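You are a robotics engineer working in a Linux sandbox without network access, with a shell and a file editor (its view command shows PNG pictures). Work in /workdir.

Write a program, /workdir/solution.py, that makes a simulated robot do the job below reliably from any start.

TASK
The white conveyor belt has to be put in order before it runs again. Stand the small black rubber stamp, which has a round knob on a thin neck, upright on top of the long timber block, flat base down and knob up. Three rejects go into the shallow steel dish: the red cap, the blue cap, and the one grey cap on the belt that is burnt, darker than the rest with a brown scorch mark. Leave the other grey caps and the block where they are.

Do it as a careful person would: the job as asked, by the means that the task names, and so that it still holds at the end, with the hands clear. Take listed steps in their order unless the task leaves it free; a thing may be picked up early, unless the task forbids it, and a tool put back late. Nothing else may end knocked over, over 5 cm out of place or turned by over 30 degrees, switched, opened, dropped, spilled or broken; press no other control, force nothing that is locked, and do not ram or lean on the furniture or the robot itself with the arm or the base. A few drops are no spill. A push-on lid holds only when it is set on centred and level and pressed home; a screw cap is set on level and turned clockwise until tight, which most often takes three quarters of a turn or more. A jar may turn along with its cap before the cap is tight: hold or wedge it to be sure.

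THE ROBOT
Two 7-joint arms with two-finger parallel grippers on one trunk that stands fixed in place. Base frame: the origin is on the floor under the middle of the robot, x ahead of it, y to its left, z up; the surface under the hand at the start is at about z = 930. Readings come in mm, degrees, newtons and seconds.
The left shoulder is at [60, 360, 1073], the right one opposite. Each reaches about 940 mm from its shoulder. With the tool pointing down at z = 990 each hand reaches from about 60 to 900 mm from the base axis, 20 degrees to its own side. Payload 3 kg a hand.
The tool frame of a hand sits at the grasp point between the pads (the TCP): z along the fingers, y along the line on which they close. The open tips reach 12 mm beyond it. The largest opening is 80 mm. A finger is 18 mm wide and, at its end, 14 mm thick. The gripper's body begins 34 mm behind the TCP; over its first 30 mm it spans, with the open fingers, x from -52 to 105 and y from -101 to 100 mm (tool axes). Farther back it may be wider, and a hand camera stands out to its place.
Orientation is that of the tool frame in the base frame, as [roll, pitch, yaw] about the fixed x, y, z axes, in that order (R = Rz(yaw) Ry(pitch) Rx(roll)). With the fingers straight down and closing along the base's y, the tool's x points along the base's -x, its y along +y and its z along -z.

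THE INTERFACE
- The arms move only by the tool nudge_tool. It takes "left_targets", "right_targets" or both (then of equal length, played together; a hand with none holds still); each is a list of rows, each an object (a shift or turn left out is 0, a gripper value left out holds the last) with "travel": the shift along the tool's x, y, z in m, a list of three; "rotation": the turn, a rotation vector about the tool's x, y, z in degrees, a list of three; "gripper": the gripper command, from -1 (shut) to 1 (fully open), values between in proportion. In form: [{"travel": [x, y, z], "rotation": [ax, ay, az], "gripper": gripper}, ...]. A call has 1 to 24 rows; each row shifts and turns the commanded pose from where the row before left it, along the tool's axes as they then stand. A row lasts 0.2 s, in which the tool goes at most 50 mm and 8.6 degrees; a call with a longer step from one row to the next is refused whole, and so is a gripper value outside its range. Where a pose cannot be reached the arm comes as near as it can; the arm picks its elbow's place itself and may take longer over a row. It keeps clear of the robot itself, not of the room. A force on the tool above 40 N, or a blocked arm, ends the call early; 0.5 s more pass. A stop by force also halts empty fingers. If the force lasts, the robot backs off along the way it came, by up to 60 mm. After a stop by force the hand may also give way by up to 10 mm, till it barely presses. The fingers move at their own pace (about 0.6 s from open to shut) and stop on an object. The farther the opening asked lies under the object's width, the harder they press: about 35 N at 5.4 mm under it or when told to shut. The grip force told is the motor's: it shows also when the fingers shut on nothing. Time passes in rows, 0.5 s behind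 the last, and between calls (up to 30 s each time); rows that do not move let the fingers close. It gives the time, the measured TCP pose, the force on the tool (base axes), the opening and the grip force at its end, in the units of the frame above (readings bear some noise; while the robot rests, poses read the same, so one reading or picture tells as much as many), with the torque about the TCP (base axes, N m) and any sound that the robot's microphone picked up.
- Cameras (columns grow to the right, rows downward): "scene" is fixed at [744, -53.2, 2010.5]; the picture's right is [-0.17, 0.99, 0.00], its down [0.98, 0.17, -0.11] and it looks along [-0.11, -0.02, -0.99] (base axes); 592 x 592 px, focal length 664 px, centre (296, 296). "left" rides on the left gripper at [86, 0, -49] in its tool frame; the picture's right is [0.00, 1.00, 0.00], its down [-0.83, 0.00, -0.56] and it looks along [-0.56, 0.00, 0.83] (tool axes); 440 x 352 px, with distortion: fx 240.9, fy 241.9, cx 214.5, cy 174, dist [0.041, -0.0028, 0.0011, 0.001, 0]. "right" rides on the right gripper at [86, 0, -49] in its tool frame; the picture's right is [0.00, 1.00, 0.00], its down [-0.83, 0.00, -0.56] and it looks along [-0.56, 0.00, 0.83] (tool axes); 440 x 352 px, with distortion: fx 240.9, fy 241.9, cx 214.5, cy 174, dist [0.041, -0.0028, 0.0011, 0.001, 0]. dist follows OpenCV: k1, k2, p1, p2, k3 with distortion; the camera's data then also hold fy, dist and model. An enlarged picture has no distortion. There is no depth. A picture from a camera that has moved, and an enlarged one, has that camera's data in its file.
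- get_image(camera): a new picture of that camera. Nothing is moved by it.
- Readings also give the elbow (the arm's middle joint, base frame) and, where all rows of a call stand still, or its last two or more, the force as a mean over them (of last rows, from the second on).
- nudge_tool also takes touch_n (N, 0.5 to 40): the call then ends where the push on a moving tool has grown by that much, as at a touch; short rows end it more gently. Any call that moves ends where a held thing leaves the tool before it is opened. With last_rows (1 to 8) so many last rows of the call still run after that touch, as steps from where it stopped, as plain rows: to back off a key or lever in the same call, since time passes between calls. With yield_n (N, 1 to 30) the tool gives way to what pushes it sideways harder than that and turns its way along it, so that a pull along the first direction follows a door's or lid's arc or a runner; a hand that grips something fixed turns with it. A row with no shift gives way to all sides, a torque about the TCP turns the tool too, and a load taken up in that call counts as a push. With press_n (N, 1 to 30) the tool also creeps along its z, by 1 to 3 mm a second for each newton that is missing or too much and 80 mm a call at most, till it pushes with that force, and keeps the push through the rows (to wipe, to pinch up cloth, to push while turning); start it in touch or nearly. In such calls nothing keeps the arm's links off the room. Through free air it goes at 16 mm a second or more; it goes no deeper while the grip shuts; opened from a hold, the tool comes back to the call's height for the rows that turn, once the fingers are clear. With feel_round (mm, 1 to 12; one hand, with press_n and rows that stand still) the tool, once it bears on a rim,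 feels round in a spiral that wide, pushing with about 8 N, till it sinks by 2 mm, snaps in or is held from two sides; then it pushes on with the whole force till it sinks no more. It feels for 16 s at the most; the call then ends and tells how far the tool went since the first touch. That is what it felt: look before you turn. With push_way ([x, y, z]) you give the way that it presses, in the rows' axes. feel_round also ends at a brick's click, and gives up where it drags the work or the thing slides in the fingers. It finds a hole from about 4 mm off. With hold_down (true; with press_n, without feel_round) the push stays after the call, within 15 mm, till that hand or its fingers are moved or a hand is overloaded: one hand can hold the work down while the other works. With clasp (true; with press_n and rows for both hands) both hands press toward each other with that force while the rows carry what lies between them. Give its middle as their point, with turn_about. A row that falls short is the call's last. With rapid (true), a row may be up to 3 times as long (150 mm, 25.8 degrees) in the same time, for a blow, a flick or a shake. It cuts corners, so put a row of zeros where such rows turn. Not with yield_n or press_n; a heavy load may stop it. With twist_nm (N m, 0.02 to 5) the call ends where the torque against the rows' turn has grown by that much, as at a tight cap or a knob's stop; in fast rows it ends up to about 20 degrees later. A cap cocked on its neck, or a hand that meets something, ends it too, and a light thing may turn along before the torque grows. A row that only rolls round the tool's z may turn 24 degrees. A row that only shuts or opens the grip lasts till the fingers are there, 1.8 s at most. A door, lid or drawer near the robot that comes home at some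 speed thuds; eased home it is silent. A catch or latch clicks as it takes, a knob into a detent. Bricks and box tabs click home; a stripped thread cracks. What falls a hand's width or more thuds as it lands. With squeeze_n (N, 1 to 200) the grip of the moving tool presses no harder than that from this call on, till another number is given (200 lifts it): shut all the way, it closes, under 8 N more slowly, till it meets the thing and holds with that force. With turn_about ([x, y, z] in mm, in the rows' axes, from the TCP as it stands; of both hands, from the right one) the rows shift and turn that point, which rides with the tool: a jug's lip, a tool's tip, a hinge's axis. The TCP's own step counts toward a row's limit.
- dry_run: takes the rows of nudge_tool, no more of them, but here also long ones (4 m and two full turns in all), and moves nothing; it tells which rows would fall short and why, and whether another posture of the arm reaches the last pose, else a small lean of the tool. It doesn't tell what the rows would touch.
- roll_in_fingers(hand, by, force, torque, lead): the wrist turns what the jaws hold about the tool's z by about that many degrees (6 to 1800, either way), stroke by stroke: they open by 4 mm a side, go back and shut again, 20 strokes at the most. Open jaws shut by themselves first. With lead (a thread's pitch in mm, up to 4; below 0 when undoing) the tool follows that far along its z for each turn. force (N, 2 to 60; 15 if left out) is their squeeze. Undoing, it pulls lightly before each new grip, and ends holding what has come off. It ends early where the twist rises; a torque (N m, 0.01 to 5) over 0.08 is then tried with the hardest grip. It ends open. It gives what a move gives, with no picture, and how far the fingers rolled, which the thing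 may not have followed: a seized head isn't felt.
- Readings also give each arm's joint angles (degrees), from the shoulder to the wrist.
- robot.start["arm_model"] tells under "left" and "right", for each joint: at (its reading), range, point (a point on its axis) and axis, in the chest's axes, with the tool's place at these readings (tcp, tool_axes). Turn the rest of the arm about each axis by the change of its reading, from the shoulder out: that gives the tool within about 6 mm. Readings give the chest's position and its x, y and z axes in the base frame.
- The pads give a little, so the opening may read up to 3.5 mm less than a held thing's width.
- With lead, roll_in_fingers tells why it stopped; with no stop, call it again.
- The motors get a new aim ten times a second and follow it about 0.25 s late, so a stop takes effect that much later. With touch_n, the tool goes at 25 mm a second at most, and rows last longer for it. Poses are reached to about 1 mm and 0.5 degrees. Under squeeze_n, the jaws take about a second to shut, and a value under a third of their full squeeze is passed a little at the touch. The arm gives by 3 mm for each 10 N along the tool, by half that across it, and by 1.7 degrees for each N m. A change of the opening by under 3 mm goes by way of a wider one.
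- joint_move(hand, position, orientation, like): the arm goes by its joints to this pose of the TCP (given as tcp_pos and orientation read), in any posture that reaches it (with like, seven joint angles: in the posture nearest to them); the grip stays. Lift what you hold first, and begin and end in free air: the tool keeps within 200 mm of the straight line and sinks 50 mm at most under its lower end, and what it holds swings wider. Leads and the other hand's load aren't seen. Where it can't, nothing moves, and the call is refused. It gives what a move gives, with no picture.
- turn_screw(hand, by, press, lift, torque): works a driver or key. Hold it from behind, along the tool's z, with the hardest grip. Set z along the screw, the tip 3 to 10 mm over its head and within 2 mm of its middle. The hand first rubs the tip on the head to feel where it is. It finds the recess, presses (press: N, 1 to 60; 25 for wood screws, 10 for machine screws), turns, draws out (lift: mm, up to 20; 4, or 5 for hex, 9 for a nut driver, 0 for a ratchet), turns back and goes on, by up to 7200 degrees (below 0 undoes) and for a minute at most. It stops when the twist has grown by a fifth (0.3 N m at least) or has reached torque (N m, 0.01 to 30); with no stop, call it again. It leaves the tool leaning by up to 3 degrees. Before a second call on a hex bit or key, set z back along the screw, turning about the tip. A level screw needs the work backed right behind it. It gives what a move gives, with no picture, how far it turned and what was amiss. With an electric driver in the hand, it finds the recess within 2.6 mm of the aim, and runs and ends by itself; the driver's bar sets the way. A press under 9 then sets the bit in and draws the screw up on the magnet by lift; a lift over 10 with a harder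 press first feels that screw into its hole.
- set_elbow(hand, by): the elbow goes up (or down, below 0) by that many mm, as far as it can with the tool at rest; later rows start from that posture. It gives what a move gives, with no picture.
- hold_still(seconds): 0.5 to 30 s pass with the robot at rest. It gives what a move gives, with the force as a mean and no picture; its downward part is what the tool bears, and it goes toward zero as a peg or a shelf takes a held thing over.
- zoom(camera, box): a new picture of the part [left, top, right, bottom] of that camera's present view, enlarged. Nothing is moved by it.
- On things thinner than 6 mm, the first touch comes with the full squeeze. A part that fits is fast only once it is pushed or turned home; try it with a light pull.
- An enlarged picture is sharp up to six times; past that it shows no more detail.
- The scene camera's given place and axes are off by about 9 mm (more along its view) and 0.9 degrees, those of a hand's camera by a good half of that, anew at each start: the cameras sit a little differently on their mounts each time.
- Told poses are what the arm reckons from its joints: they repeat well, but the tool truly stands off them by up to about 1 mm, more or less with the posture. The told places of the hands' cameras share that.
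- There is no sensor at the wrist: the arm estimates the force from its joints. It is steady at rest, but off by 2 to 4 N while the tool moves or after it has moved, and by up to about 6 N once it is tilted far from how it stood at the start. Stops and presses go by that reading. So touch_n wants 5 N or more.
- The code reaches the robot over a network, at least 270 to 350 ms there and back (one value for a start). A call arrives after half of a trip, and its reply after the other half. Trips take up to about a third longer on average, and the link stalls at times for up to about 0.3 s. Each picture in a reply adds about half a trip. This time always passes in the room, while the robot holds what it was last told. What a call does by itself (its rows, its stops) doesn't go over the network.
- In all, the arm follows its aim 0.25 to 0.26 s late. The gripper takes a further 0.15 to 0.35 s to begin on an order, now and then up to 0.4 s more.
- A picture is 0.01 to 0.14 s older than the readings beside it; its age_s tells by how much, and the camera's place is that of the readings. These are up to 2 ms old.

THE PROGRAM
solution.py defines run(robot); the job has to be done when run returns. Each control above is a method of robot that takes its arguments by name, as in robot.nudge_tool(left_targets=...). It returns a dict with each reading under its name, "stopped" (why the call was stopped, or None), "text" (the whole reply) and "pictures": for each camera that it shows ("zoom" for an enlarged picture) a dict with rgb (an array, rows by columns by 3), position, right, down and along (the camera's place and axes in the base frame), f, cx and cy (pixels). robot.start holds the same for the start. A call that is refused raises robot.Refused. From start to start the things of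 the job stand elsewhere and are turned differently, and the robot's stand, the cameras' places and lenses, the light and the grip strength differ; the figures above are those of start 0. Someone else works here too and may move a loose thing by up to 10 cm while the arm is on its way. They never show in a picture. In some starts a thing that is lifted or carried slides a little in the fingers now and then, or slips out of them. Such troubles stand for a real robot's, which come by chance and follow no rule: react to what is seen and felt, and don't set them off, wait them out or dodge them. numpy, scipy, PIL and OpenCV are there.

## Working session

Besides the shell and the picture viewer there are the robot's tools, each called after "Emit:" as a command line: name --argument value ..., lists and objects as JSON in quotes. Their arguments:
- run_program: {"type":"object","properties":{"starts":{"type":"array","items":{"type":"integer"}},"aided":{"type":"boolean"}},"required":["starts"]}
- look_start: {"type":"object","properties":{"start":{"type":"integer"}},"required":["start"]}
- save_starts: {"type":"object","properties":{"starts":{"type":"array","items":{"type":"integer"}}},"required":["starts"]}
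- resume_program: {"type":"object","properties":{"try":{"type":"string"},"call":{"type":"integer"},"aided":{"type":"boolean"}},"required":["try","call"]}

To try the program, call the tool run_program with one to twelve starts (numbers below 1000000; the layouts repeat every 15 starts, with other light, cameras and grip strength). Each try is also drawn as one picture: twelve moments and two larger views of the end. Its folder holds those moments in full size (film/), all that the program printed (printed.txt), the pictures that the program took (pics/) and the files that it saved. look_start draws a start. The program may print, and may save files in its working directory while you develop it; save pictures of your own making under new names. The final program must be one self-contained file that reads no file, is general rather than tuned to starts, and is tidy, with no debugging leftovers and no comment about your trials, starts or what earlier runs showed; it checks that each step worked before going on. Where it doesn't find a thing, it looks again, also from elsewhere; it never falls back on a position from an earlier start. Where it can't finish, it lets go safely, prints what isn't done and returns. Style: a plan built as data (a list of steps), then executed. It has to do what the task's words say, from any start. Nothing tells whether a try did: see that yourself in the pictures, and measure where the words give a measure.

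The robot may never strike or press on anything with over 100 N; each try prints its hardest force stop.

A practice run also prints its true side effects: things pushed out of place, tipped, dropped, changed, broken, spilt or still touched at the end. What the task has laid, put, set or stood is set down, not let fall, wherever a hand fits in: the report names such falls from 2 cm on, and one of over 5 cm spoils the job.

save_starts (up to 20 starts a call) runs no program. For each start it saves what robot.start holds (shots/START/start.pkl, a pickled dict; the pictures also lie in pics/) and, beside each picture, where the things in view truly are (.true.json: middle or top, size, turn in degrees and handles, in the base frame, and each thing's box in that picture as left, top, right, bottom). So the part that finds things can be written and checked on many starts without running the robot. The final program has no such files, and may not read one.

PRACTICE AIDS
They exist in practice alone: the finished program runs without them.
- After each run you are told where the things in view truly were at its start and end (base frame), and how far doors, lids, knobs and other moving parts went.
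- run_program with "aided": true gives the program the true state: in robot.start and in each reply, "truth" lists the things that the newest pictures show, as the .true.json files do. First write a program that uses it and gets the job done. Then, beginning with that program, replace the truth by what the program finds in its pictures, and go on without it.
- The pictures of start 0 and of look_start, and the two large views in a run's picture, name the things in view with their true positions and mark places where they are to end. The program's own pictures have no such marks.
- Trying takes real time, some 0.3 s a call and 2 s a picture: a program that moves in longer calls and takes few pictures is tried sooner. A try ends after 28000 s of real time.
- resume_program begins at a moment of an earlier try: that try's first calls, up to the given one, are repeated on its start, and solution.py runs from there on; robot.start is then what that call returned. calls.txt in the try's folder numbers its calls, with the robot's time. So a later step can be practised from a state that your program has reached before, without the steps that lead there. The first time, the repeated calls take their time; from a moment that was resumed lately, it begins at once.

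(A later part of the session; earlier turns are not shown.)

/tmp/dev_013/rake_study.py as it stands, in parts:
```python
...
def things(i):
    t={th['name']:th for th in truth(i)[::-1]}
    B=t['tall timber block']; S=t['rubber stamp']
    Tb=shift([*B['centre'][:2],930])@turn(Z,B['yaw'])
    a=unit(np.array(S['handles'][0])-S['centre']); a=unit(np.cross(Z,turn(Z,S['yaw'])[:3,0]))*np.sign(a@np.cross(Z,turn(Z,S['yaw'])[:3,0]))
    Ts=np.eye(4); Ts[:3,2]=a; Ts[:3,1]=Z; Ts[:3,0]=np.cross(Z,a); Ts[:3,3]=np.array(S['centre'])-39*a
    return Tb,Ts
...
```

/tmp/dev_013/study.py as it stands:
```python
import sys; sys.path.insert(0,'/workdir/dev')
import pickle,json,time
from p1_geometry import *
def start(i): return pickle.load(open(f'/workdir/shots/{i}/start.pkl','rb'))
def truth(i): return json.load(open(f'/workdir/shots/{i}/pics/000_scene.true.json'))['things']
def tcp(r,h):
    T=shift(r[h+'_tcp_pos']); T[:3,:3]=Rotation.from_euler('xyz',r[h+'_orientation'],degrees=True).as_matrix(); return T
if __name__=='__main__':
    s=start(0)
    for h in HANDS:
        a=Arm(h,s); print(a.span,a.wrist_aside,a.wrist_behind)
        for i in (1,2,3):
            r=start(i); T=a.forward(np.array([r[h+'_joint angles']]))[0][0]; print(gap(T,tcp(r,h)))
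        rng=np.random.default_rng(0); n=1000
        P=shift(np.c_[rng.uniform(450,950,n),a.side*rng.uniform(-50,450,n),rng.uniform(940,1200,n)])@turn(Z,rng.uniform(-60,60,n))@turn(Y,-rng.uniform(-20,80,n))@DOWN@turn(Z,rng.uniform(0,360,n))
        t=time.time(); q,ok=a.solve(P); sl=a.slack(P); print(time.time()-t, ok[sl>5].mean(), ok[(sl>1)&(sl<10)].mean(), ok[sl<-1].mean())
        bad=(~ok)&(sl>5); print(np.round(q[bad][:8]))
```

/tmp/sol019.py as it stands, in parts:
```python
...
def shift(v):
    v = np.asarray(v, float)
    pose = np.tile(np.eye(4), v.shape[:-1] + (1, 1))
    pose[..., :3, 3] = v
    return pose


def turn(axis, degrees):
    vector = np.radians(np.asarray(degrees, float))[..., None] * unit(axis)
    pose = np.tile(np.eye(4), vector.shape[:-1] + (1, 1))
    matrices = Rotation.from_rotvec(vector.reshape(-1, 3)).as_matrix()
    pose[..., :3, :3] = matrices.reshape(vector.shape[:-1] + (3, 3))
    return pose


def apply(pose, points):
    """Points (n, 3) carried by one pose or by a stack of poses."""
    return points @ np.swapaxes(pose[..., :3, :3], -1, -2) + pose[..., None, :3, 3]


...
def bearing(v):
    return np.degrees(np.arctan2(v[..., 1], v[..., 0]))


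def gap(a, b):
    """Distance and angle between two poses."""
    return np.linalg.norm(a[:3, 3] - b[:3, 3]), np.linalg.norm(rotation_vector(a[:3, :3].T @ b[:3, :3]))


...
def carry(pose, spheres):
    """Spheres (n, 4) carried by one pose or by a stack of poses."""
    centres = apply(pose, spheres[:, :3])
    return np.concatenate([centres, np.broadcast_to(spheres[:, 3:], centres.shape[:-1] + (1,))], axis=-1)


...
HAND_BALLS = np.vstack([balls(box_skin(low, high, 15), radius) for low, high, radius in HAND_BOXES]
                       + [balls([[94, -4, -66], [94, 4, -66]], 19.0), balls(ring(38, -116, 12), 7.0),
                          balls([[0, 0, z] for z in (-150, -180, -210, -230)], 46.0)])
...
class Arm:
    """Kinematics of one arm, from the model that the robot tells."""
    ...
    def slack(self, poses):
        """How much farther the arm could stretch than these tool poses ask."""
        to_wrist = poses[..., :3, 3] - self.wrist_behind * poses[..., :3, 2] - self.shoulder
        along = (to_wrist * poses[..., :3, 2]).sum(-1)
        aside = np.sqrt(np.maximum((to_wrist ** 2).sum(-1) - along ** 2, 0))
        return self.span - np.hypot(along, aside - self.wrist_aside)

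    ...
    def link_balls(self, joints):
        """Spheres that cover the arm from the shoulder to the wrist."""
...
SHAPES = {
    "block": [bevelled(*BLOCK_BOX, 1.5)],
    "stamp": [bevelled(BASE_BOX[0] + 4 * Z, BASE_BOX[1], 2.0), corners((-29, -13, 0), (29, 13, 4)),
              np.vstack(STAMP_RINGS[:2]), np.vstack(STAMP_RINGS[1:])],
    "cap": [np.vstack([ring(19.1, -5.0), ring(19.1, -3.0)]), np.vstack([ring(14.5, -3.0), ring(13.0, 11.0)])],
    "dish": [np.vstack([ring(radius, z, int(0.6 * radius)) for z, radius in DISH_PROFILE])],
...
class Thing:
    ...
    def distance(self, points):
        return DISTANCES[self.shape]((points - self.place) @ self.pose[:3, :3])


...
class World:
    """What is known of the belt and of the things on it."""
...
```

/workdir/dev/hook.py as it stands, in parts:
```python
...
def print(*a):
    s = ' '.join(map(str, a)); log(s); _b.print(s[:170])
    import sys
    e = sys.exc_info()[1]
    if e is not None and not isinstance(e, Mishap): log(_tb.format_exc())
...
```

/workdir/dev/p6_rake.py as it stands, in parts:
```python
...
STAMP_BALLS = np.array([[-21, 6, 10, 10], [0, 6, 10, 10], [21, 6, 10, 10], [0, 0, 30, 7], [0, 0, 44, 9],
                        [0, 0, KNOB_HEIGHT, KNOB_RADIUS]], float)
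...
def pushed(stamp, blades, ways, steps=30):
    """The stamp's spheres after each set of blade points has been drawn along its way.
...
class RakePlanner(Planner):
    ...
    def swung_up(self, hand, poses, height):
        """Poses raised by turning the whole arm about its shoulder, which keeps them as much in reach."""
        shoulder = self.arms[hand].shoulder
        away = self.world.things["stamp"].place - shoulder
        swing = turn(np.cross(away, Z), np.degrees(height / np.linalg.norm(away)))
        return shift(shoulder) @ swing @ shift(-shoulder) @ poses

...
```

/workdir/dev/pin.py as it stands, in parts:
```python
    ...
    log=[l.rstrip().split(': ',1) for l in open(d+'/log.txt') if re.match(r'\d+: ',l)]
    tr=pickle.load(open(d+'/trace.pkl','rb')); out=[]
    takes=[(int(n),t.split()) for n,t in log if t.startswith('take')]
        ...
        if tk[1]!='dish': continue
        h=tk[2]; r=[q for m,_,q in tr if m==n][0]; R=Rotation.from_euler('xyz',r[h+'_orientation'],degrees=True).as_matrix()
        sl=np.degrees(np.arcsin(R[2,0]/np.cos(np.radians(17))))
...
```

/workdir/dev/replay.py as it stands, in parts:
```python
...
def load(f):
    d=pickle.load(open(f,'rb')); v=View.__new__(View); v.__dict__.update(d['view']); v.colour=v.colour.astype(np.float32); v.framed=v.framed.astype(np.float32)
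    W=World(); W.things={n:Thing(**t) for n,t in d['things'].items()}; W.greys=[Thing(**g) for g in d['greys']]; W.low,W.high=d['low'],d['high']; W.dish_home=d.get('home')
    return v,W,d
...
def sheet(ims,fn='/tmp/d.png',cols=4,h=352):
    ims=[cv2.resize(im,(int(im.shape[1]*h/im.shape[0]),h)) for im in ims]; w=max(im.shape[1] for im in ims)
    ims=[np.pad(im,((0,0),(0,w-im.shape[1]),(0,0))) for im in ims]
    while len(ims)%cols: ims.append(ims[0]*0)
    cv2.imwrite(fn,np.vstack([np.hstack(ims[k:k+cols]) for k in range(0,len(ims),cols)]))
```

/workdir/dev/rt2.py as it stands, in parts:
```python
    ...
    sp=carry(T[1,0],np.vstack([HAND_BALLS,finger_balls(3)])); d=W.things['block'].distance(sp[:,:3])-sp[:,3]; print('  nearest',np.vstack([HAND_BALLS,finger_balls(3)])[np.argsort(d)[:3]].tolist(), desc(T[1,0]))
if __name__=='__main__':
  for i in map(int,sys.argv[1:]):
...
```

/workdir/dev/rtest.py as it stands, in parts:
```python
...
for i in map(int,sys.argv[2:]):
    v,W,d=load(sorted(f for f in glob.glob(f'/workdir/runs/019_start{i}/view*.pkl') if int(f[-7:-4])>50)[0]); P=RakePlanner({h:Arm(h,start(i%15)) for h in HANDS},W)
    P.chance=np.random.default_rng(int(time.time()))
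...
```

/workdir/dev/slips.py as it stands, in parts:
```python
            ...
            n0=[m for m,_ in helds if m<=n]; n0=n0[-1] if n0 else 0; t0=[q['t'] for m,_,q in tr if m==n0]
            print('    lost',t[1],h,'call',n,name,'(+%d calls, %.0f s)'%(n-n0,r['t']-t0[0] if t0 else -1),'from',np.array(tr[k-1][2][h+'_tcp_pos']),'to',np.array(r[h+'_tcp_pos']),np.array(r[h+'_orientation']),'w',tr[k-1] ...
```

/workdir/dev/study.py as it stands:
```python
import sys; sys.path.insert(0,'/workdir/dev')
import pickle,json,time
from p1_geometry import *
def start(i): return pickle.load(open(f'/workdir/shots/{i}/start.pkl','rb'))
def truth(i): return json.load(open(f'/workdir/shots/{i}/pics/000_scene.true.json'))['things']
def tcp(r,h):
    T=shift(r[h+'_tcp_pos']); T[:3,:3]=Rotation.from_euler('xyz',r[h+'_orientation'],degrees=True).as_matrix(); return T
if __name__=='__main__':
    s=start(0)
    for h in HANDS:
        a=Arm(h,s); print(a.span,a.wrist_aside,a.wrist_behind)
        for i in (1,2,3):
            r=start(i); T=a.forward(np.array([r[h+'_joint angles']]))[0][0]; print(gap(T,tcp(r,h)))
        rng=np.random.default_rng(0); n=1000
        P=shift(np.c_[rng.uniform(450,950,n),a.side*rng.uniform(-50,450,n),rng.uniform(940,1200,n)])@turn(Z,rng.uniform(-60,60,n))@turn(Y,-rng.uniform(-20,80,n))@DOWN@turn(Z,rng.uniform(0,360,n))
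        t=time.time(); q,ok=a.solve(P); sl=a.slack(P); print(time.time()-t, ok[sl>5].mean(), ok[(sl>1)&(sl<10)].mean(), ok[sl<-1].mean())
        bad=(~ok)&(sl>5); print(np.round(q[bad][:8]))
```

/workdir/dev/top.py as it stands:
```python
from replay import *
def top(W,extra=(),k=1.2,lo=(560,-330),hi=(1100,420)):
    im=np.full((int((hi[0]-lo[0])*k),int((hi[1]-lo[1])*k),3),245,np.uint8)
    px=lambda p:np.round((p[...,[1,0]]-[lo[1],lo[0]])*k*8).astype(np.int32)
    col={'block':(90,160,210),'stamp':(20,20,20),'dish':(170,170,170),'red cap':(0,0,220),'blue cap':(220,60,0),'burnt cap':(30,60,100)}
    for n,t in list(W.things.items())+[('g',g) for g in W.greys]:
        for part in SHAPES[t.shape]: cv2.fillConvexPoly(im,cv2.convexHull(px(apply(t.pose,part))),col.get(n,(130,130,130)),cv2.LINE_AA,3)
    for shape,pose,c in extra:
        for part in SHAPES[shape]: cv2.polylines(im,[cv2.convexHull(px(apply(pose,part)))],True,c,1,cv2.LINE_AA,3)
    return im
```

Emit:
run_program --starts '[80,95,85,50]' --aided true

```text
start 80: the program ran to its end; ended at 248 s after 142 calls; force stops 0; side effects: none; picture: runs/021_start80/film.png
truly, at the start (base frame, mm): rubber stamp middle [994.0, 147.0, 945.0], turned 64.0 degrees; tall timber block middle [907.0, 190.0, 975.0], turned 64.0 degrees; moulded cap middle [612.0, -87.0, 941.0], turned 46.0 degrees; steel parts dish middle [598.0, -373.0, 951.0], turned 51.0 degrees; moulded cap middle [573.0, 50.0, 941.0], turned -70.0 degrees; burnt cap middle [817.0, -283.0, 942.0], turned 150.0 degrees
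truly, at the end (base frame, mm): rubber stamp middle [994.0, 147.0, 945.0], turned 64.0 degrees; tall timber block middle [907.0, 190.0, 975.0], turned 64.0 degrees; moulded cap middle [612.0, -87.0, 941.0], turned 46.0 degrees; steel parts dish middle [631.0, -373.0, 951.0], turned 63.0 degrees; moulded cap middle [573.0, 50.0, 941.0], turned -70.0 degrees; burnt cap middle [817.0, -283.0, 942.0], turned 150.0 degrees
truly, parts that move: conveyor emergency stop slides from 0 (shut) to 8 (open) mm: 0 at the start, 0 to 0 on the way, 0 at the end

start 95: the program crashed; ended at 228 s after 134 calls; force stops 0; side effects: dish was pushed out of place; picture: runs/021_start95/film.png
truly, at the start (base frame, mm): rubber stamp middle [994.0, 147.0, 945.0], turned 64.0 degrees; tall timber block middle [907.0, 190.0, 975.0], turned 64.0 degrees; moulded cap middle [612.0, -87.0, 941.0], turned 46.0 degrees; steel parts dish middle [598.0, -373.0, 951.0], turned 51.0 degrees; moulded cap middle [573.0, 50.0, 941.0], turned -70.0 degrees; burnt cap middle [817.0, -283.0, 942.0], turned 150.0 degrees
truly, at the end (base frame, mm): rubber stamp middle [994.0, 147.0, 945.0], turned 64.0 degrees; tall timber block middle [907.0, 190.0, 975.0], turned 64.0 degrees; moulded cap middle [612.0, -87.0, 941.0], turned 46.0 degrees; steel parts dish middle [724.0, -300.0, 951.0], turned 43.0 degrees; moulded cap middle [573.0, 50.0, 941.0], turned -70.0 degrees; burnt cap middle [817.0, -283.0, 942.0], turned 150.0 degrees; moulded cap middle [813.0, -377.0, 942.0], turned 170.0 degrees; moulded cap middle [919.0, -262.0, 942.0], turned 85.0 degrees; moulded cap middle [920.0, -369.0, 942.0], turned 125.0 degrees; moulded cap middle [1035.0, -266.0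, 942.0], turned 95.0 degrees; moulded cap middle [1037.0, -334.0, 942.0], turned 105.0 degrees; moulded cap middle [1033.0, -177.0, 942.0], turned 110.0 degrees
truly, parts that move: conveyor emergency stop slides from 0 (shut) to 8 (open) mm: 0 at the start, 0 to 0 on the way, 0 at the end
Traceback (most recent call last):
  File "solution.py", line 1755, in run
    w.let_go(hand, 24); w.stow(); out.flush()
    ~~~~~~~~^^^^^^^^^^
  File "solution.py", line 1554, in let_go
    self.rig.glide(hand, backed(pose, 30), SLOW_PACE)
    ~~~~~~~~~~~~~~^^^^^^^^^^^^^^^^^^^^^^^^^^^^^^^^^^^
  File "solution.py", line 807, in glide
    raise Hindrance(hand, goal, "its aim is out of reach")
<run_path>.Hindrance: the right hand cannot go on: its aim is out of reach

start 85: the program ran to its end; ended at 278 s after 155 calls; force stops 0; side effects: none; picture: runs/021_start85/film.png
truly, at the start (base frame, mm): rubber stamp middle [1001.0, 59.0, 945.0], turned 56.0 degrees; tall timber block middle [921.0, 113.0, 975.0], turned 56.0 degrees; moulded cap middle [630.0, 96.0, 941.0], turned -144.0 degrees; steel parts dish middle [621.0, -222.0, 951.0], turned -106.0 degrees; moulded cap middle [603.0, 350.0, 941.0], turned 13.0 degrees; burnt cap middle [817.0, -233.0, 942.0], turned 150.0 degrees
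truly, at the end (base frame, mm): rubber stamp middle [1001.0, 59.0, 945.0], turned 56.0 degrees; tall timber block middle [921.0, 113.0, 975.0], turned 56.0 degrees; moulded cap middle [630.0, 96.0, 941.0], turned -144.0 degrees; steel parts dish middle [592.0, -198.0, 951.0], turned -99.0 degrees; moulded cap middle [603.0, 350.0, 941.0], turned 13.0 degrees; burnt cap middle [817.0, -233.0, 942.0], turned 150.0 degrees
truly, parts that move: conveyor emergency stop slides from 0 (shut) to 8 (open) mm: 0 at the start, 0 to 0 on the way, 0 at the end

start 50: the program ran to its end; ended at 244 s after 134 calls; force stops 0; side effects: dish was pushed out of place; picture: runs/021_start50/film.png
truly, at the start (base frame, mm): rubber stamp middle [994.0, 147.0, 945.0], turned 64.0 degrees; tall timber block middle [907.0, 190.0, 975.0], turned 64.0 degrees; moulded cap middle [612.0, -87.0, 941.0], turned 46.0 degrees; steel parts dish middle [598.0, -373.0, 951.0], turned 51.0 degrees; moulded cap middle [573.0, 50.0, 941.0], turned -70.0 degrees; burnt cap middle [817.0, -283.0, 942.0], turned 150.0 degrees
truly, at the end (base frame, mm): rubber stamp middle [994.0, 147.0, 945.0], turned 64.0 degrees; tall timber block middle [907.0, 190.0, 975.0], turned 64.0 degrees; moulded cap middle [612.0, -87.0, 941.0], turned 46.0 degrees; steel parts dish middle [658.0, -262.0, 951.0], turned 48.0 degrees; moulded cap middle [573.0, 50.0, 941.0], turned -70.0 degrees; burnt cap middle [817.0, -283.0, 942.0], turned 150.0 degrees
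truly, parts that move: conveyor emergency stop slides from 0 (shut) to 8 (open) mm: 0 at the start, 0 to 0 on the way, 0 at the end
```

```bash
cd /workdir/runs; for d in 021_*; do echo $d; cat $d/log.txt; done
```

```text
021_start50
deep down w 4.5 F 43.0: [ 24. -13.  38.] 0.0 LOST the right hand has lost what it held [ 667. -255. 1000.]
deep level w 4.3 F 42.5: LOST the right hand has lost what it held [ 666. -266. 1140.]
shallow down w 2.6 F 43.2: [-2. -4.  2.] 2.5 [-2. -4.  3.] 2.5 [-2. -4.  9.] 2.3 [-2. -3. 10.] 2.3 [-2. -4. 10.] 2.3 [-2. -4.  9.] 2.3 [-2. -3. 10.] 2.3 [-2. -4. 10.] 2.3 down at 8
shallow level w 2.6 F 42.5: [-1. -2.  5.] 2.3 [ 1. -2.  9.] 2.3 [-0. -1.  9.] 2.3 [-0. -1. 10.] 2.3 [-1. -1. 10.] 2.3 [ 0. -2.  9.] 2.3 [-1. -1.  9.] 2.3 [-0. -1.  9.] 2.3 down at 13
deep down w 2.7 F 43.3: [-1. -3.  2.] 2.6 [-1. -2.  1.] 2.6 [-1. -4.  2.] 2.6 [-1. -2.  2.] 2.6 [-2. -4.  2.] 2.6 [-2. -2.  1.] 2.6 [-2. -2.  1.] 2.6 [-1. -3.  2.] 2.6 down at 1
021_start80
deep down w 5.0 F 36.5: [ 2. -2.  3.] 4.6 [ 1. -2.  2.] 4.6 [ 1. -2.  3.] 4.6 [ 2. -3.  2.] 4.6 [ 2. -3.  2.] 4.6 [ -8. -12.  39.] 0.0 LOST the right hand has lost what it held [ 667. -374. 1000.]
deep level w 4.6 F 36.2: [ 2. -2.  3.] 4.3 [ 2. -1.  3.] 4.3 [ 1. -2.  3.] 4.3 [ 3. -2.  2.] 4.3 [ 2. -2.  3.] 4.3 [ 2. -3.  3.] 4.3 [ 0. -3.  3.] 4.3 [ 2. -2.  3.] 4.3 down at 4
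shallow down w 4.0 F 35.9: [ 4. -3.  3.] 4.0 [ 4. -3.  3.] 4.0 [ 3. -4.  2.] 4.0 [ 3. -3.  3.] 4.0 [ 3. -3.  2.] 4.0 [ 4. -3.  3.] 4.0 [ 4. -2.  3.] 4.0 [ 4. -3.  3.] 4.0 down at 3
shallow level w 2.6 F 36.0: LOST the right hand has lost what it held [ 673. -371. 1125.]
deep down w 2.6 F 35.8: [-1. -2.  1.] 2.6 [-1. -3.  1.] 2.6 [-0. -3.  2.] 2.6 [-1. -2.  2.] 2.6 [-1. -3.  2.] 2.6 [ 0. -3.  2.] 2.6 [-0. -2.  1.] 2.6 [-0. -4.  2.] 2.6 down at 3
021_start85
deep down w 0.0 F 20.2: [143.  60.  61.] 0.0 [28. 34. 51.] 0.0 [144.  61.  61.] 0.0 [28. 34. 52.] 0.0 [143.  60.  60.] 0.0 [27. 34. 53.] 0.0 [144.  60.  60.] 0.0 [28. 33. 52.] 0.0 down at -6
deep level w 2.9 F 28.9: [ 0. -3.  3.] 2.6 [ 1. -3.  2.] 2.6 [ 1. -3.  3.] 2.6 [ 1. -3.  3.] 2.6 [-0. -3.  3.] 2.6 [ 1. -3.  2.] 2.6 [ 1. -3.  3.] 2.6 [-0. -2.  3.] 2.6 down at 4
shallow down w 2.6 F 29.2: [50. -5. 41.] 0.0 LOST the right hand has lost what it held [ 655. -128. 1009.]
shallow level w 3.2 F 29.2: [ 5. -2.  9.] 2.6 [ 6. -2.  8.] 2.6 [ 4. -3.  9.] 2.6 [ 6. -2.  8.] 2.6 [ 5. -2.  8.] 2.6 [ 7. -3.  8.] 2.6 [ 4. -2.  8.] 2.6 [ 5. -2.  9.] 2.6 down at 10
deep down w 2.9 F 29.2: [ 0. -2.  3.] 2.6 [ 0. -3.  3.] 2.6 [ 0. -3.  2.] 2.6 [ 0. -3.  2.] 2.6 [ 0. -3.  3.] 2.6 [ 0. -2.  2.] 2.6 [ 0. -2.  3.] 2.6 [ 1. -3.  2.] 2.6 down at 4
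021_start95
deep down w 5.1 F 22.0: [ 1. -3.  3.] 4.6 [ 2. -3.  4.] 4.6 [ 59. -12.  38.] 0.0 LOST the right hand has lost what it held [ 668. -256. 1000.]
deep level w 4.9 F 21.6: [-2. -2.  3.] 4.6 [-1. -2.  3.] 4.6 [-1. -2.  3.] 4.6 [-1. -3.  4.] 4.6 [-1. -2.  3.] 4.6 [-2. -3.  4.] 4.6 [-1. -3.  3.] 4.6 [-0. -3.  3.] 4.6 down at 4
shallow down w 4.6 F 22.2: [-3. -4.  5.] 4.3 [-2. -3.  3.] 4.3 [-3. -3.  4.] 4.3 [-2. -3.  4.] 4.3 [-3. -3.  5.] 4.3 [-3. -3.  4.] 4.3 [-3. -2.  3.] 4.3 [-3. -3.  3.] 4.3 down at 4
shallow level w 3.8 F 22.1: [-5. -3.  3.] 3.0 [-4. -2.  2.] 3.0 [-6. -3.  2.] 3.0 [-4. -3.  2.] 3.0 [-5. -3.  2.] 3.0 [-5. -2.  3.] 3.0 [-6. -2.  2.] 3.0 [-4. -3.  2.] 3.0 LOST the right hand has lost what it held [ 696. -300. 1149.]
LOST the right hand cannot go on: its aim is  [ 720. -301. 1180.]
```

```bash
cd /workdir/dev; cat > sdata.py <<'E'
from top import *
import re
def strokes(pattern='/workdir/runs/020_start*'):
    out=[]
    for d in sorted(glob.glob(pattern)):
        tr=pickle.load(open(d+'/trace.pkl','rb')); views=sorted(glob.glob(d+'/view*.pkl'),key=lambda f:int(re.findall(r'view(\d+)',f)[0]))
        log=[l.rstrip().split(': ',1) for l in open(d+'/log.txt') if re.match(r'\d+: ',l)]
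        for f in sorted(glob.glob(d+'/stroke*.pkl')):
            s=pickle.load(open(f,'rb')); h=s['hand']
            rk=[int(n) for n,t in log if t.startswith('  rake') and s['n0']<int(n)<=s['n1']]
            if len(rk)<2: continue
            def tcp(n):
                r=[q for m,_,q in tr if m==n][0]; T=shift(r[h+'_tcp_pos']); T[:3,:3]=Rotation.from_euler('xyz',r[h+'_orientation'],degrees=True).as_matrix(); return T
            seen=[int(n) for n,t in log if t.startswith('  spot stamp') and int(n)>s['n1'] and '[' in t]
            if not seen: continue
            later=[v for v in views if int(re.findall(r'view(\d+)',v)[0])>seen[0]]
            if not later: continue
            aft=pickle.load(open(later[0],'rb'))['things']['stamp']['pose']
            W=World(); W.things={n:Thing(**t) for n,t in s['things'].items()}
            out.append(dict(s,name=d[-8:]+'/%d'%s['n0'],W=W,a=tcp(rk[0]),b=tcp(rk[1]),after=aft))
    return out
def predict(s):
    st=s['W'].things['stamp']; D=s['a']@s['hold']; pts=apply(D,SHAPES['dish'][0]); pts=pts[np.argsort(pts[:,2])[:36]]
    a=pushed(st,pts[None],((s['b']-s['a'])[:3,3])[None])[0]; b=carry(st.pose,STAMP_BALLS)
    return shift(a[1,:3])@turn(Z,bearing(a[-1]-a[1])-bearing(b[-1]-b[1]))@shift(-b[1,:3])@st.pose
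if __name__=='__main__':
    ims=[]; S=strokes(); pickle.dump(S,open('/tmp/strokes.pkl','wb'))
    for s in S:
        D=s['a']@s['hold']; p=predict(s); t=s['a']
        print(s['name'],s['hand'][0],'dish tilt %.0f axis-way %.0f'%(np.degrees(np.arccos(D[2,2])),(bearing(D[:3,2])-bearing(s['way'])+180)%360-180),'tool z down %.0f y %.0f'%(np.degrees(np.arcsin(-t[2,2])),np.degrees(np.arcsin(t[2,1]))),'low %.0f'%(apply(D,SHAPES['dish'][0])[:,2].min()-930),'pred',(p-s['W'].things['stamp'].pose)[:2,3],'real',(s['after']-s['W'].things['stamp'].pose)[:2,3])
        im=top(s['W'],[('dish',D,(0,160,0)),('dish',s['b']@s['hold'],(0,160,0)),('stamp',p,(255,0,255)),('stamp',s['after'],(0,0,255))],k=0.9,lo=(740,-200),hi=(1110,300))
        q=((t[[1,0],3]-[-200,740])*0.9).astype(int); r=(((t[:3,3]-80*t[:3,2])[[1,0]]-[-200,740])*0.9).astype(int); cv2.line(im,tuple(map(int,q)),tuple(map(int,r)),(255,0,0),2); cv2.putText(im,s['name'],(5,15),0,0.5,(0,0,0)); ims.append(im)
    sheet(ims[:20],cols=5,h=270)
E
./py sdata.py
```

```text
start100/56 l dish tilt 89 axis-way -90 tool z down 23 y -43 low 24 pred [0. 0.] real [-0.3 -0.3]
_start46/57 l dish tilt 89 axis-way -100 tool z down 33 y -10 low 12 pred [-33.4 -46.7] real [ -61.3 -114.8]
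_start46/94 l dish tilt 85 axis-way -97 tool z down 38 y -34 low 10 pred [-43.7 -38. ] real [ -99.6 -105.5]
_start50/57 l dish tilt 86 axis-way -87 tool z down 35 y 24 low 11 pred [ -6.1 -26. ] real [ -14.7 -158.3]
_start50/97 l dish tilt 65 axis-way -119 tool z down 35 y 23 low 10 pred [ -6.4 -76.1] real [ -41.4 -158.2]
_start50/183 r dish tilt 92 axis-way 0 tool z down 20 y 60 low 5 pred [-83.2  -4.3] real [-132.1  -99.8]
_start58/77 l dish tilt 72 axis-way 35 tool z down 35 y -44 low 10 pred [37.1 77.7] real [-28.9 155.6]
_start61/58 l dish tilt 102 axis-way -91 tool z down 26 y -24 low 24 pred [0. 0.] real [ -6.1 -18.3]
_start61/95 l dish tilt 92 axis-way -97 tool z down 34 y -15 low 13 pred [-35.7 -44.8] real [ -7.2 -36.9]
_start61/131 l dish tilt 85 axis-way -16 tool z down 35 y 2 low 8 pred [-13.9  11.5] real [-6.7 20.7]
_start61/167 l dish tilt 112 axis-way -29 tool z down 0 y -67 low 8 pred [ 2.5 -9.4] real [-14.9 -19.4]
_start61/201 l dish tilt 96 axis-way 11 tool z down 13 y -58 low 5 pred [-3.1 -5.8] real [-142.7  -49.5]
_start61/276 l dish tilt 5 axis-way 135 tool z down 72 y -14 low 4 pred [-13.2   0.9] real [-22.  79.]
_start65/58 l dish tilt 88 axis-way -88 tool z down 35 y 24 low 13 pred [ -2.6 -16.2] real [ -36.  -190.4]
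_start70/58 l dish tilt 90 axis-way -92 tool z down 34 y -15 low 11 pred [-25.7 -45.3] real [-22.1 -99.4]
_start70/95 r dish tilt 85 axis-way -38 tool z down 32 y 5 low 10 pred [-18.9   9.8] real [-14.6  13.2]
_start70/131 r dish tilt 92 axis-way -1 tool z down 24 y 37 low 7 pred [-7.   8.5] real [-20.   15.9]
_start70/191 l dish tilt 96 axis-way -116 tool z down 32 y -14 low 15 pred [-19.2 -26.4] real [-113.8 -167.9]
_start76/77 l dish tilt 101 axis-way -91 tool z down 29 y -24 low 21 pred [0. 0.] real [ -8.8 -27.1]
_start76/113 l dish tilt 105 axis-way -23 tool z down 15 y -38 low 14 pred [-53.7 -91.6] real [-129.6  -84.8]
_start76/148 l dish tilt 78 axis-way 1 tool z down 32 y -45 low 6 pred [-56.1  72.4] real [-85. 138.]
_start76/186 l dish tilt 35 axis-way -165 tool z down 58 y -13 low 5 pred [  2.5 112.1] real [-66.8 182.2]
_start85/59 l dish tilt 102 axis-way -91 tool z down 29 y -22 low 22 pred [0. 0.] real [ -6.3 -17.3]
_start85/164 l dish tilt 99 axis-way -90 tool z down 24 y -39 low 27 pred [0. 0.] real [  5.9 -12.6]
_start85/200 r dish tilt 69 axis-way -0 tool z down 36 y -15 low 8 pred [0. 0.] real [-3.4 -0.3]
_start95/102 l dish tilt 89 axis-way -89 tool z down 33 y 24 low 22 pred [-7.5 -3.8] real [  -6.3 -100.9]
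```

View /tmp/d.png

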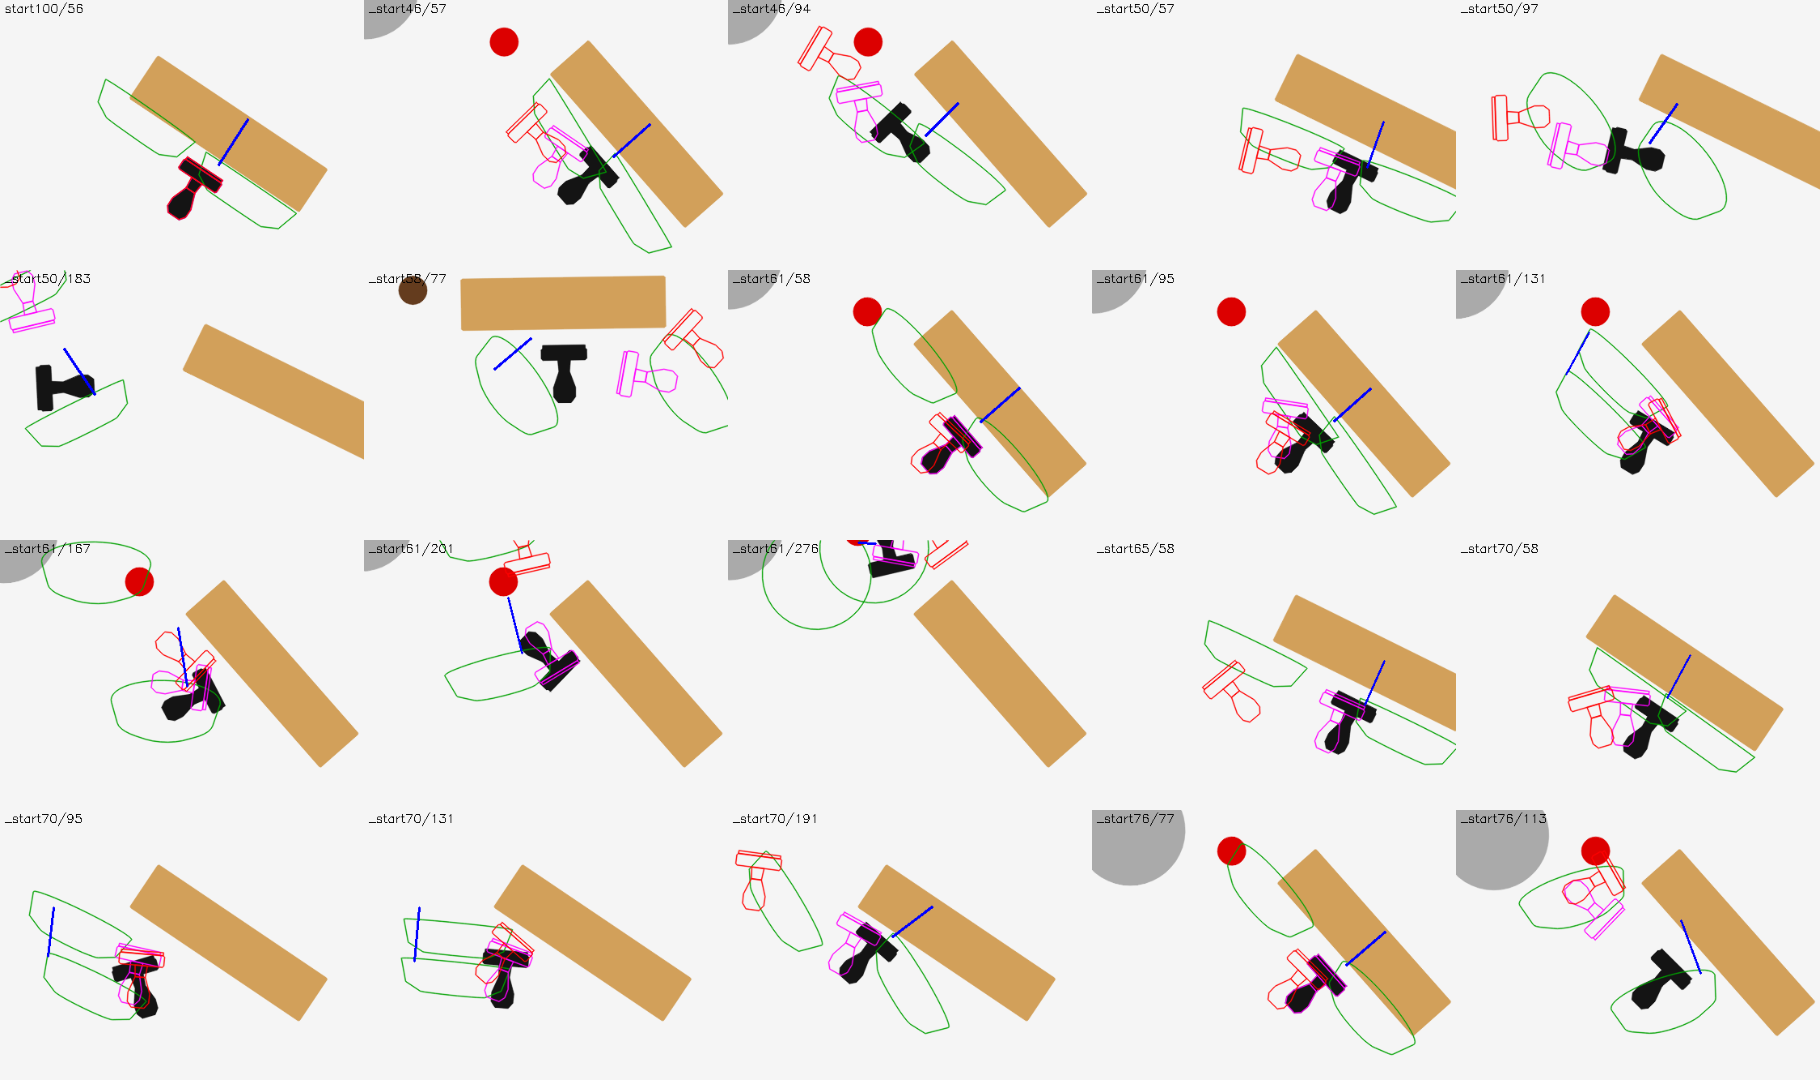

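```bash
cd /workdir/dev; cat > /tmp/t.py <<'E'
from replay import *
from study import start
S=pickle.load(open('/tmp/strokes.pkl','rb'))
for s in S:
    i=int(s['name'].split('/')[0].split('start')[-1]); a=Arm(s['hand'],start(i%15))
    if a.slack(s['start'])>12: continue
    tr=pickle.load(open('/workdir/runs/020_start%d/trace.pkl'%i,'rb')); h=s['hand']
    r=min((q for m,_,q in tr if s['n0']<m<=s['n1']),key=lambda q:np.linalg.norm(np.array(q[h+'_tcp_pos'])-s['a'][:3,3]))
    D=s['a']@s['hold']
    print(s['name'],'plan %.1f got %.1f'%(a.slack(s['start']),a.slack(s['a'])),'off',s['a'][:3,3]-s['start'][:3,3],'%.1f'%gap(s['a'],s['start'])[1],'q',np.round(r[h+'_joint angles']),'F',r[h+'_contact_force'],'blk %.0f'%s['W'].things['block'].distance(apply(D,SHAPES['dish'][0])).min())
print(a.span,a.wrist_aside,a.wrist_behind,a.low,a.high,a.shoulder)
for i in (1,5,10,13): print(i,Arm('left',start(i)).shoulder,Arm('right',start(i)).shoulder)
E
./py /tmp/t.py; python3 -c "import importlib.util as u; print([m for m in ('cma','numba','matplotlib') if u.find_spec(m)])"
```

```text
start100/56 plan 1.2 got 1.0 off [ 0.  -0.5  7.6] 0.4 q [12. 73. 14. 28. 30. 19. -0.] F [3.8, 0.1, -0.8] blk 3
_start46/57 plan 1.9 got 1.6 off [-0.   0.5 -1.4] 0.2 q [  5.  70.  16.  32.  34.  38. -51.] F [4.5, -0.8, -3.7] blk 5
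_start46/94 plan 10.1 got 10.8 off [-0.5 -0.2  0.5] 0.4 q [10. 60. 14. 46. 26. 32. -4.] F [2.0, 1.6, -1.6] blk 10
_start50/57 plan 11.1 got 11.2 off [-0.2 -0.1  1.2] 0.5 q [   7.   63.    9.   47.    7.   16. -168.] F [0.8, -1.9, 3.1] blk 9
_start50/97 plan 11.1 got 11.1 off [-0.   0.4  1.3] 0.4 q [  12.   62.   14.   46.   19.   22. -189.] F [-0.8, -0.9, 1.9] blk 9
_start61/95 plan 7.2 got 7.0 off [ 0.7 -1.2  3.7] 1.1 q [  3.  65.  20.  41.  31.  35. -45.] F [3.0, -5.3, 2.8] blk 7
_start61/167 plan 11.9 got 12.5 off [-0.6  0.1 -0.3] 0.5 q [  40.   74.  -58.   42.  -62.   16. -128.] F [-0.6, -1.0, -3.4] blk 42
_start70/58 plan 2.0 got 2.4 off [-0.3  0.2 -0.9] 0.1 q [14. 70.  8. 36. 15. 21. -9.] F [1.0, 2.0, -2.7] blk 3
_start70/191 plan 10.7 got 11.8 off [-0.5  0.6  1.5] 0.6 q [ 10.  63.  21.  46.  33.  29. -47.] F [3.9, 2.7, 0.9] blk 4
_start76/77 plan 6.7 got 7.0 off [-0.5 -0.7 11.2] 1.2 q [  0.  65.  24.  41.  35.  34. -42.] F [0.4, 1.5, 1.6] blk 6
_start76/113 plan 4.6 got 4.6 off [-0.1  0.6 -0.3] 0.2 q [  29.   71.  -35.   36.  -46.   28. -134.] F [-1.2, 1.7, -0.6] blk 8
_start85/59 plan 5.9 got 6.2 off [-0.7 -0.2  7.1] 1.5 q [ 11.  67.  14.  40.  28.  19. -21.] F [1.9, -1.6, -3.0] blk 4
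_start85/164 plan 9.0 got 9.0 off [-0.6 -0.4 10.8] 1.0 q [  7.  65.  23.  42.  35.  19. -19.] F [3.3, -2.2, -3.7] blk 8
_start95/102 plan 11.0 got 11.0 off [0.6 0.8 7.4] 1.0 q [   5.   63.   14.   46.   16.   18. -184.] F [2.6, -0.4, 6.6] blk 22
719.4419509066092 87.91490073155974 207.01927501892192 [-164.  -99. -164.    6. -164.  -33. -209.] [164.  99. 164. 174. 164. 179. 119.] [  60.1  359.9 1072.9]
1 [  59.9  359.8 1073.1] [  59.9 -360.2 1073.1]
5 [  60.1  359.9 1072.9] [  60.1 -360.1 1072.9]
10 [  60.1  360.  1073. ] [  60.1 -360.  1073. ]
13 [  60.1  360.1 1073. ] [  59.9 -359.9 1073. ]
[]
```

```bash
cd /workdir/dev; cat > /tmp/t.py <<'E'
from replay import *
from study import start
S=pickle.load(open('/tmp/strokes.pkl','rb'))
for s in S:
    if s['name'] not in ('_start76/77','_start85/164','_start70/58'): continue
    i=int(s['name'].split('/')[0].split('start')[-1]); h=s['hand']; a=Arm(h,start(i%15)); P=RakePlanner({h:a},s['W'])
    tr=pickle.load(open('/workdir/runs/020_start%d/trace.pkl'%i,'rb'))
    print(s['name'],[P.swung_up(h,s['start'],z)[:3,3] for z in (120,40,0)],(s['start'][:3,3]+s['way']))
    for m,n,r in tr:
        if s['n0']+2<m<=s['n1']:
            T=shift(r[h+'_tcp_pos']); T[:3,:3]=Rotation.from_euler('xyz',r[h+'_orientation'],degrees=True).as_matrix()
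            L=a.link_balls(np.array([r[h+'_joint angles']]))[0]
            print('  ',m,n[:5],r['t'],T[:3,3],'sl %.0f'%a.slack(T),np.round(r[h+'_joint angles']),r[h+'_contact_force'],'links-belt %.0f blk %.0f hand-blk %.0f'%((L[:,2]-L[:,3]).min()-930,(s['W'].things['block'].distance(L[:,:3])-L[:,3]).min(),(s['W'].things['block'].distance(apply(T,HAND_BALLS[:,:3]))-HAND_BALLS[:,3]).min()))
E
./py /tmp/t.py
```

```text
_start70/58 [array([ 954.1,   91.1, 1153.9]), array([ 957.5,   90.1, 1075.9]), array([ 956.8,   90.3, 1036.8])] [ 893.    -4.8 1036.8]
   61 joint 163.7 [ 817.3  -60.9 1226. ] sl 25 [ 26.  40.   3.  57.  16.  38. -92.] [1.7, 1.3, -2.2] links-belt 77 blk 252 hand-blk 178
   62 joint 165.8 [ 880.3   12.8 1239.4] sl 14 [ 19.  46.   6.  49.  15.  32. -49.] [1.7, 2.7, -3.1] links-belt 77 blk 239 hand-blk 172
   63 joint 167.8 [ 929.6   98.6 1250.9] sl 7 [14. 51.  6. 42. 16. 26. -6.] [-0.8, 0.9, -2.5] links-belt 77 blk 231 hand-blk 166
   64 nudge 169.4 [ 954.1   90.9 1154.8] sl 2 [14. 63.  8. 34. 15. 23. -8.] [1.0, 0.8, -2.5] links-belt 77 blk 145 hand-blk 68
   65 nudge 170.9 [ 957.3   89.9 1076. ] sl 2 [14. 67.  8. 35. 15. 22. -9.] [0.5, 1.3, -3.4] links-belt 77 blk 103 hand-blk 8
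   66 nudge 173.3 [ 956.5   90.5 1035.9] sl 2 [14. 70.  8. 36. 15. 21. -9.] [1.0, 2.0, -2.7] links-belt 71 blk 81 hand-blk -4
   67 nudge 178.8 [ 893.5   -4.  1036.5] sl 30 [23. 56.  2. 60. 15.  8. -0.] [1.1, 2.1, -2.4] links-belt 74 blk 89 hand-blk -3
   68 nudge 180.0 [ 897.3    2.7 1036.8] sl 29 [22. 57.  3. 59. 15.  9. -1.] [-0.3, 1.1, -2.4] links-belt 74 blk 89 hand-blk -3
   69 nudge 181.8 [ 895.2    3.5 1153.3] sl 29 [22. 50.  3. 59. 15.  9. -1.] [0.5, 2.0, -3.2] links-belt 77 blk 145 hand-blk 66
_start76/77 [array([ 950.4,  151.3, 1158.7]), array([ 954.2,  150.3, 1080.4]), array([ 953.7,  150.5, 1041.2])] [ 775.6   -8.3 1041.2]
   80 joint 218.9 [ 881.5   50.1 1228.1] sl 15 [ 10.  45.  15.  50.  24.  40. -75.] [-1.6, 1.6, -2.9] links-belt 77 blk 210 hand-blk 159
   81 joint 220.9 [ 926.   157.3 1255.4] sl 9 [ -1.  50.  24.  44.  36.  38. -36.] [0.4, 1.3, -3.3] links-belt 77 blk 222 hand-blk 166
   82 nudge 222.6 [ 950.2  151.1 1159. ] sl 6 [ -0.  59.  25.  40.  37.  35. -42.] [0.0, 2.4, -2.6] links-belt 77 blk 141 hand-blk 68
   83 nudge 224.2 [ 954.   149.9 1080.3] sl 7 [ -0.  64.  25.  41.  36.  34. -42.] [-1.1, 1.7, -3.6] links-belt 77 blk 103 hand-blk 8
   84 nudge 226.8 [ 953.2  149.8 1052.4] sl 7 [  0.  65.  24.  41.  35.  34. -42.] [0.4, 1.5, 1.6] links-belt 77 blk 97 hand-blk -4
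   85 nudge 232.4 [ 865.6   74.4 1051.7] sl 77 [ -4.  47.  34.  77.  46.  14. -52.] [1.7, 5.4, 6.0] links-belt 77 blk 102 hand-blk -4
   86 nudge 237.5 [ 792.1    9.9 1051.2] sl 125 [ -5.  41.  43.  90.  53.   2. -58.] [-2.9, 1.9, 0.5] links-belt 77 blk 153 hand-blk -4
   87 nudge 238.8 [ 799.1   15.7 1050.7] sl 121 [ -5.  42.  42.  90.  52.   4. -58.] [-0.7, 0.8, -3.1] links-belt 77 blk 147 hand-blk -4
   88 nudge 240.6 [ 794.8   18.6 1167.9] sl 121 [-11.  35.  49.  89.  54.   4. -59.] [0.2, 2.2, -3.1] links-belt 77 blk 196 hand-blk 109
_start85/164 [array([ 944.3,   87.4, 1180.6]), array([ 949.7,   85.6, 1102.8]), array([ 950.1,   85.5, 1063.8])] [ 887.8   -6.5 1063.8]
   167 joint 491.7 [ 797.9  -60.4 1240.9] sl 41 [ 20.  35.  12.  65.  26.  34. -96.] [2.1, -2.7, -6.7] links-belt 77 blk 259 hand-blk 197
   168 joint 493.7 [ 862.7    2.2 1260.2] sl 26 [ 14.  41.  15.  56.  32.  28. -55.] [1.8, -3.7, -6.9] links-belt 77 blk 237 hand-blk 173
   169 joint 495.9 [ 919.7   95.  1273.6] sl 14 [  6.  48.  22.  47.  36.  22. -14.] [2.9, -1.8, -6.8] links-belt 77 blk 223 hand-blk 188
   170 nudge 497.4 [ 943.9   88.3 1181.2] sl 10 [  7.  58.  25.  43.  37.  18. -21.] [3.1, -1.0, -7.3] links-belt 77 blk 144 hand-blk 94
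   171 nudge 499.0 [ 949.8   85.  1101.8] sl 9 [  7.  63.  24.  42.  36.  19. -20.] [3.7, -1.2, -6.6] links-belt 77 blk 109 hand-blk 20
   172 nudge 501.7 [ 949.5   85.1 1074.6] sl 9 [  7.  65.  23.  42.  35.  19. -19.] [3.3, -2.2, -3.7] links-belt 77 blk 103 hand-blk -4
   173 nudge 507.4 [ 891.2    4.1 1073.1] sl 38 [ 10.  55.  26.  61.  39.   5. -22.] [1.3, -2.0, -5.8] links-belt 77 blk 107 hand-blk -5
   174 nudge 508.6 [ 895.7   10.8 1073.5] sl 37 [ 10.  55.  26.  61.  39.   6. -22.] [3.9, -2.4, -7.0] links-belt 77 blk 107 hand-blk -4
   175 nudge 510.5 [ 889.    14.2 1190.2] sl 37 [  9.  48.  28.  60.  39.   6. -21.] [3.0, -1.2, -7.4] links-belt 77 blk 155 hand-blk 103
```

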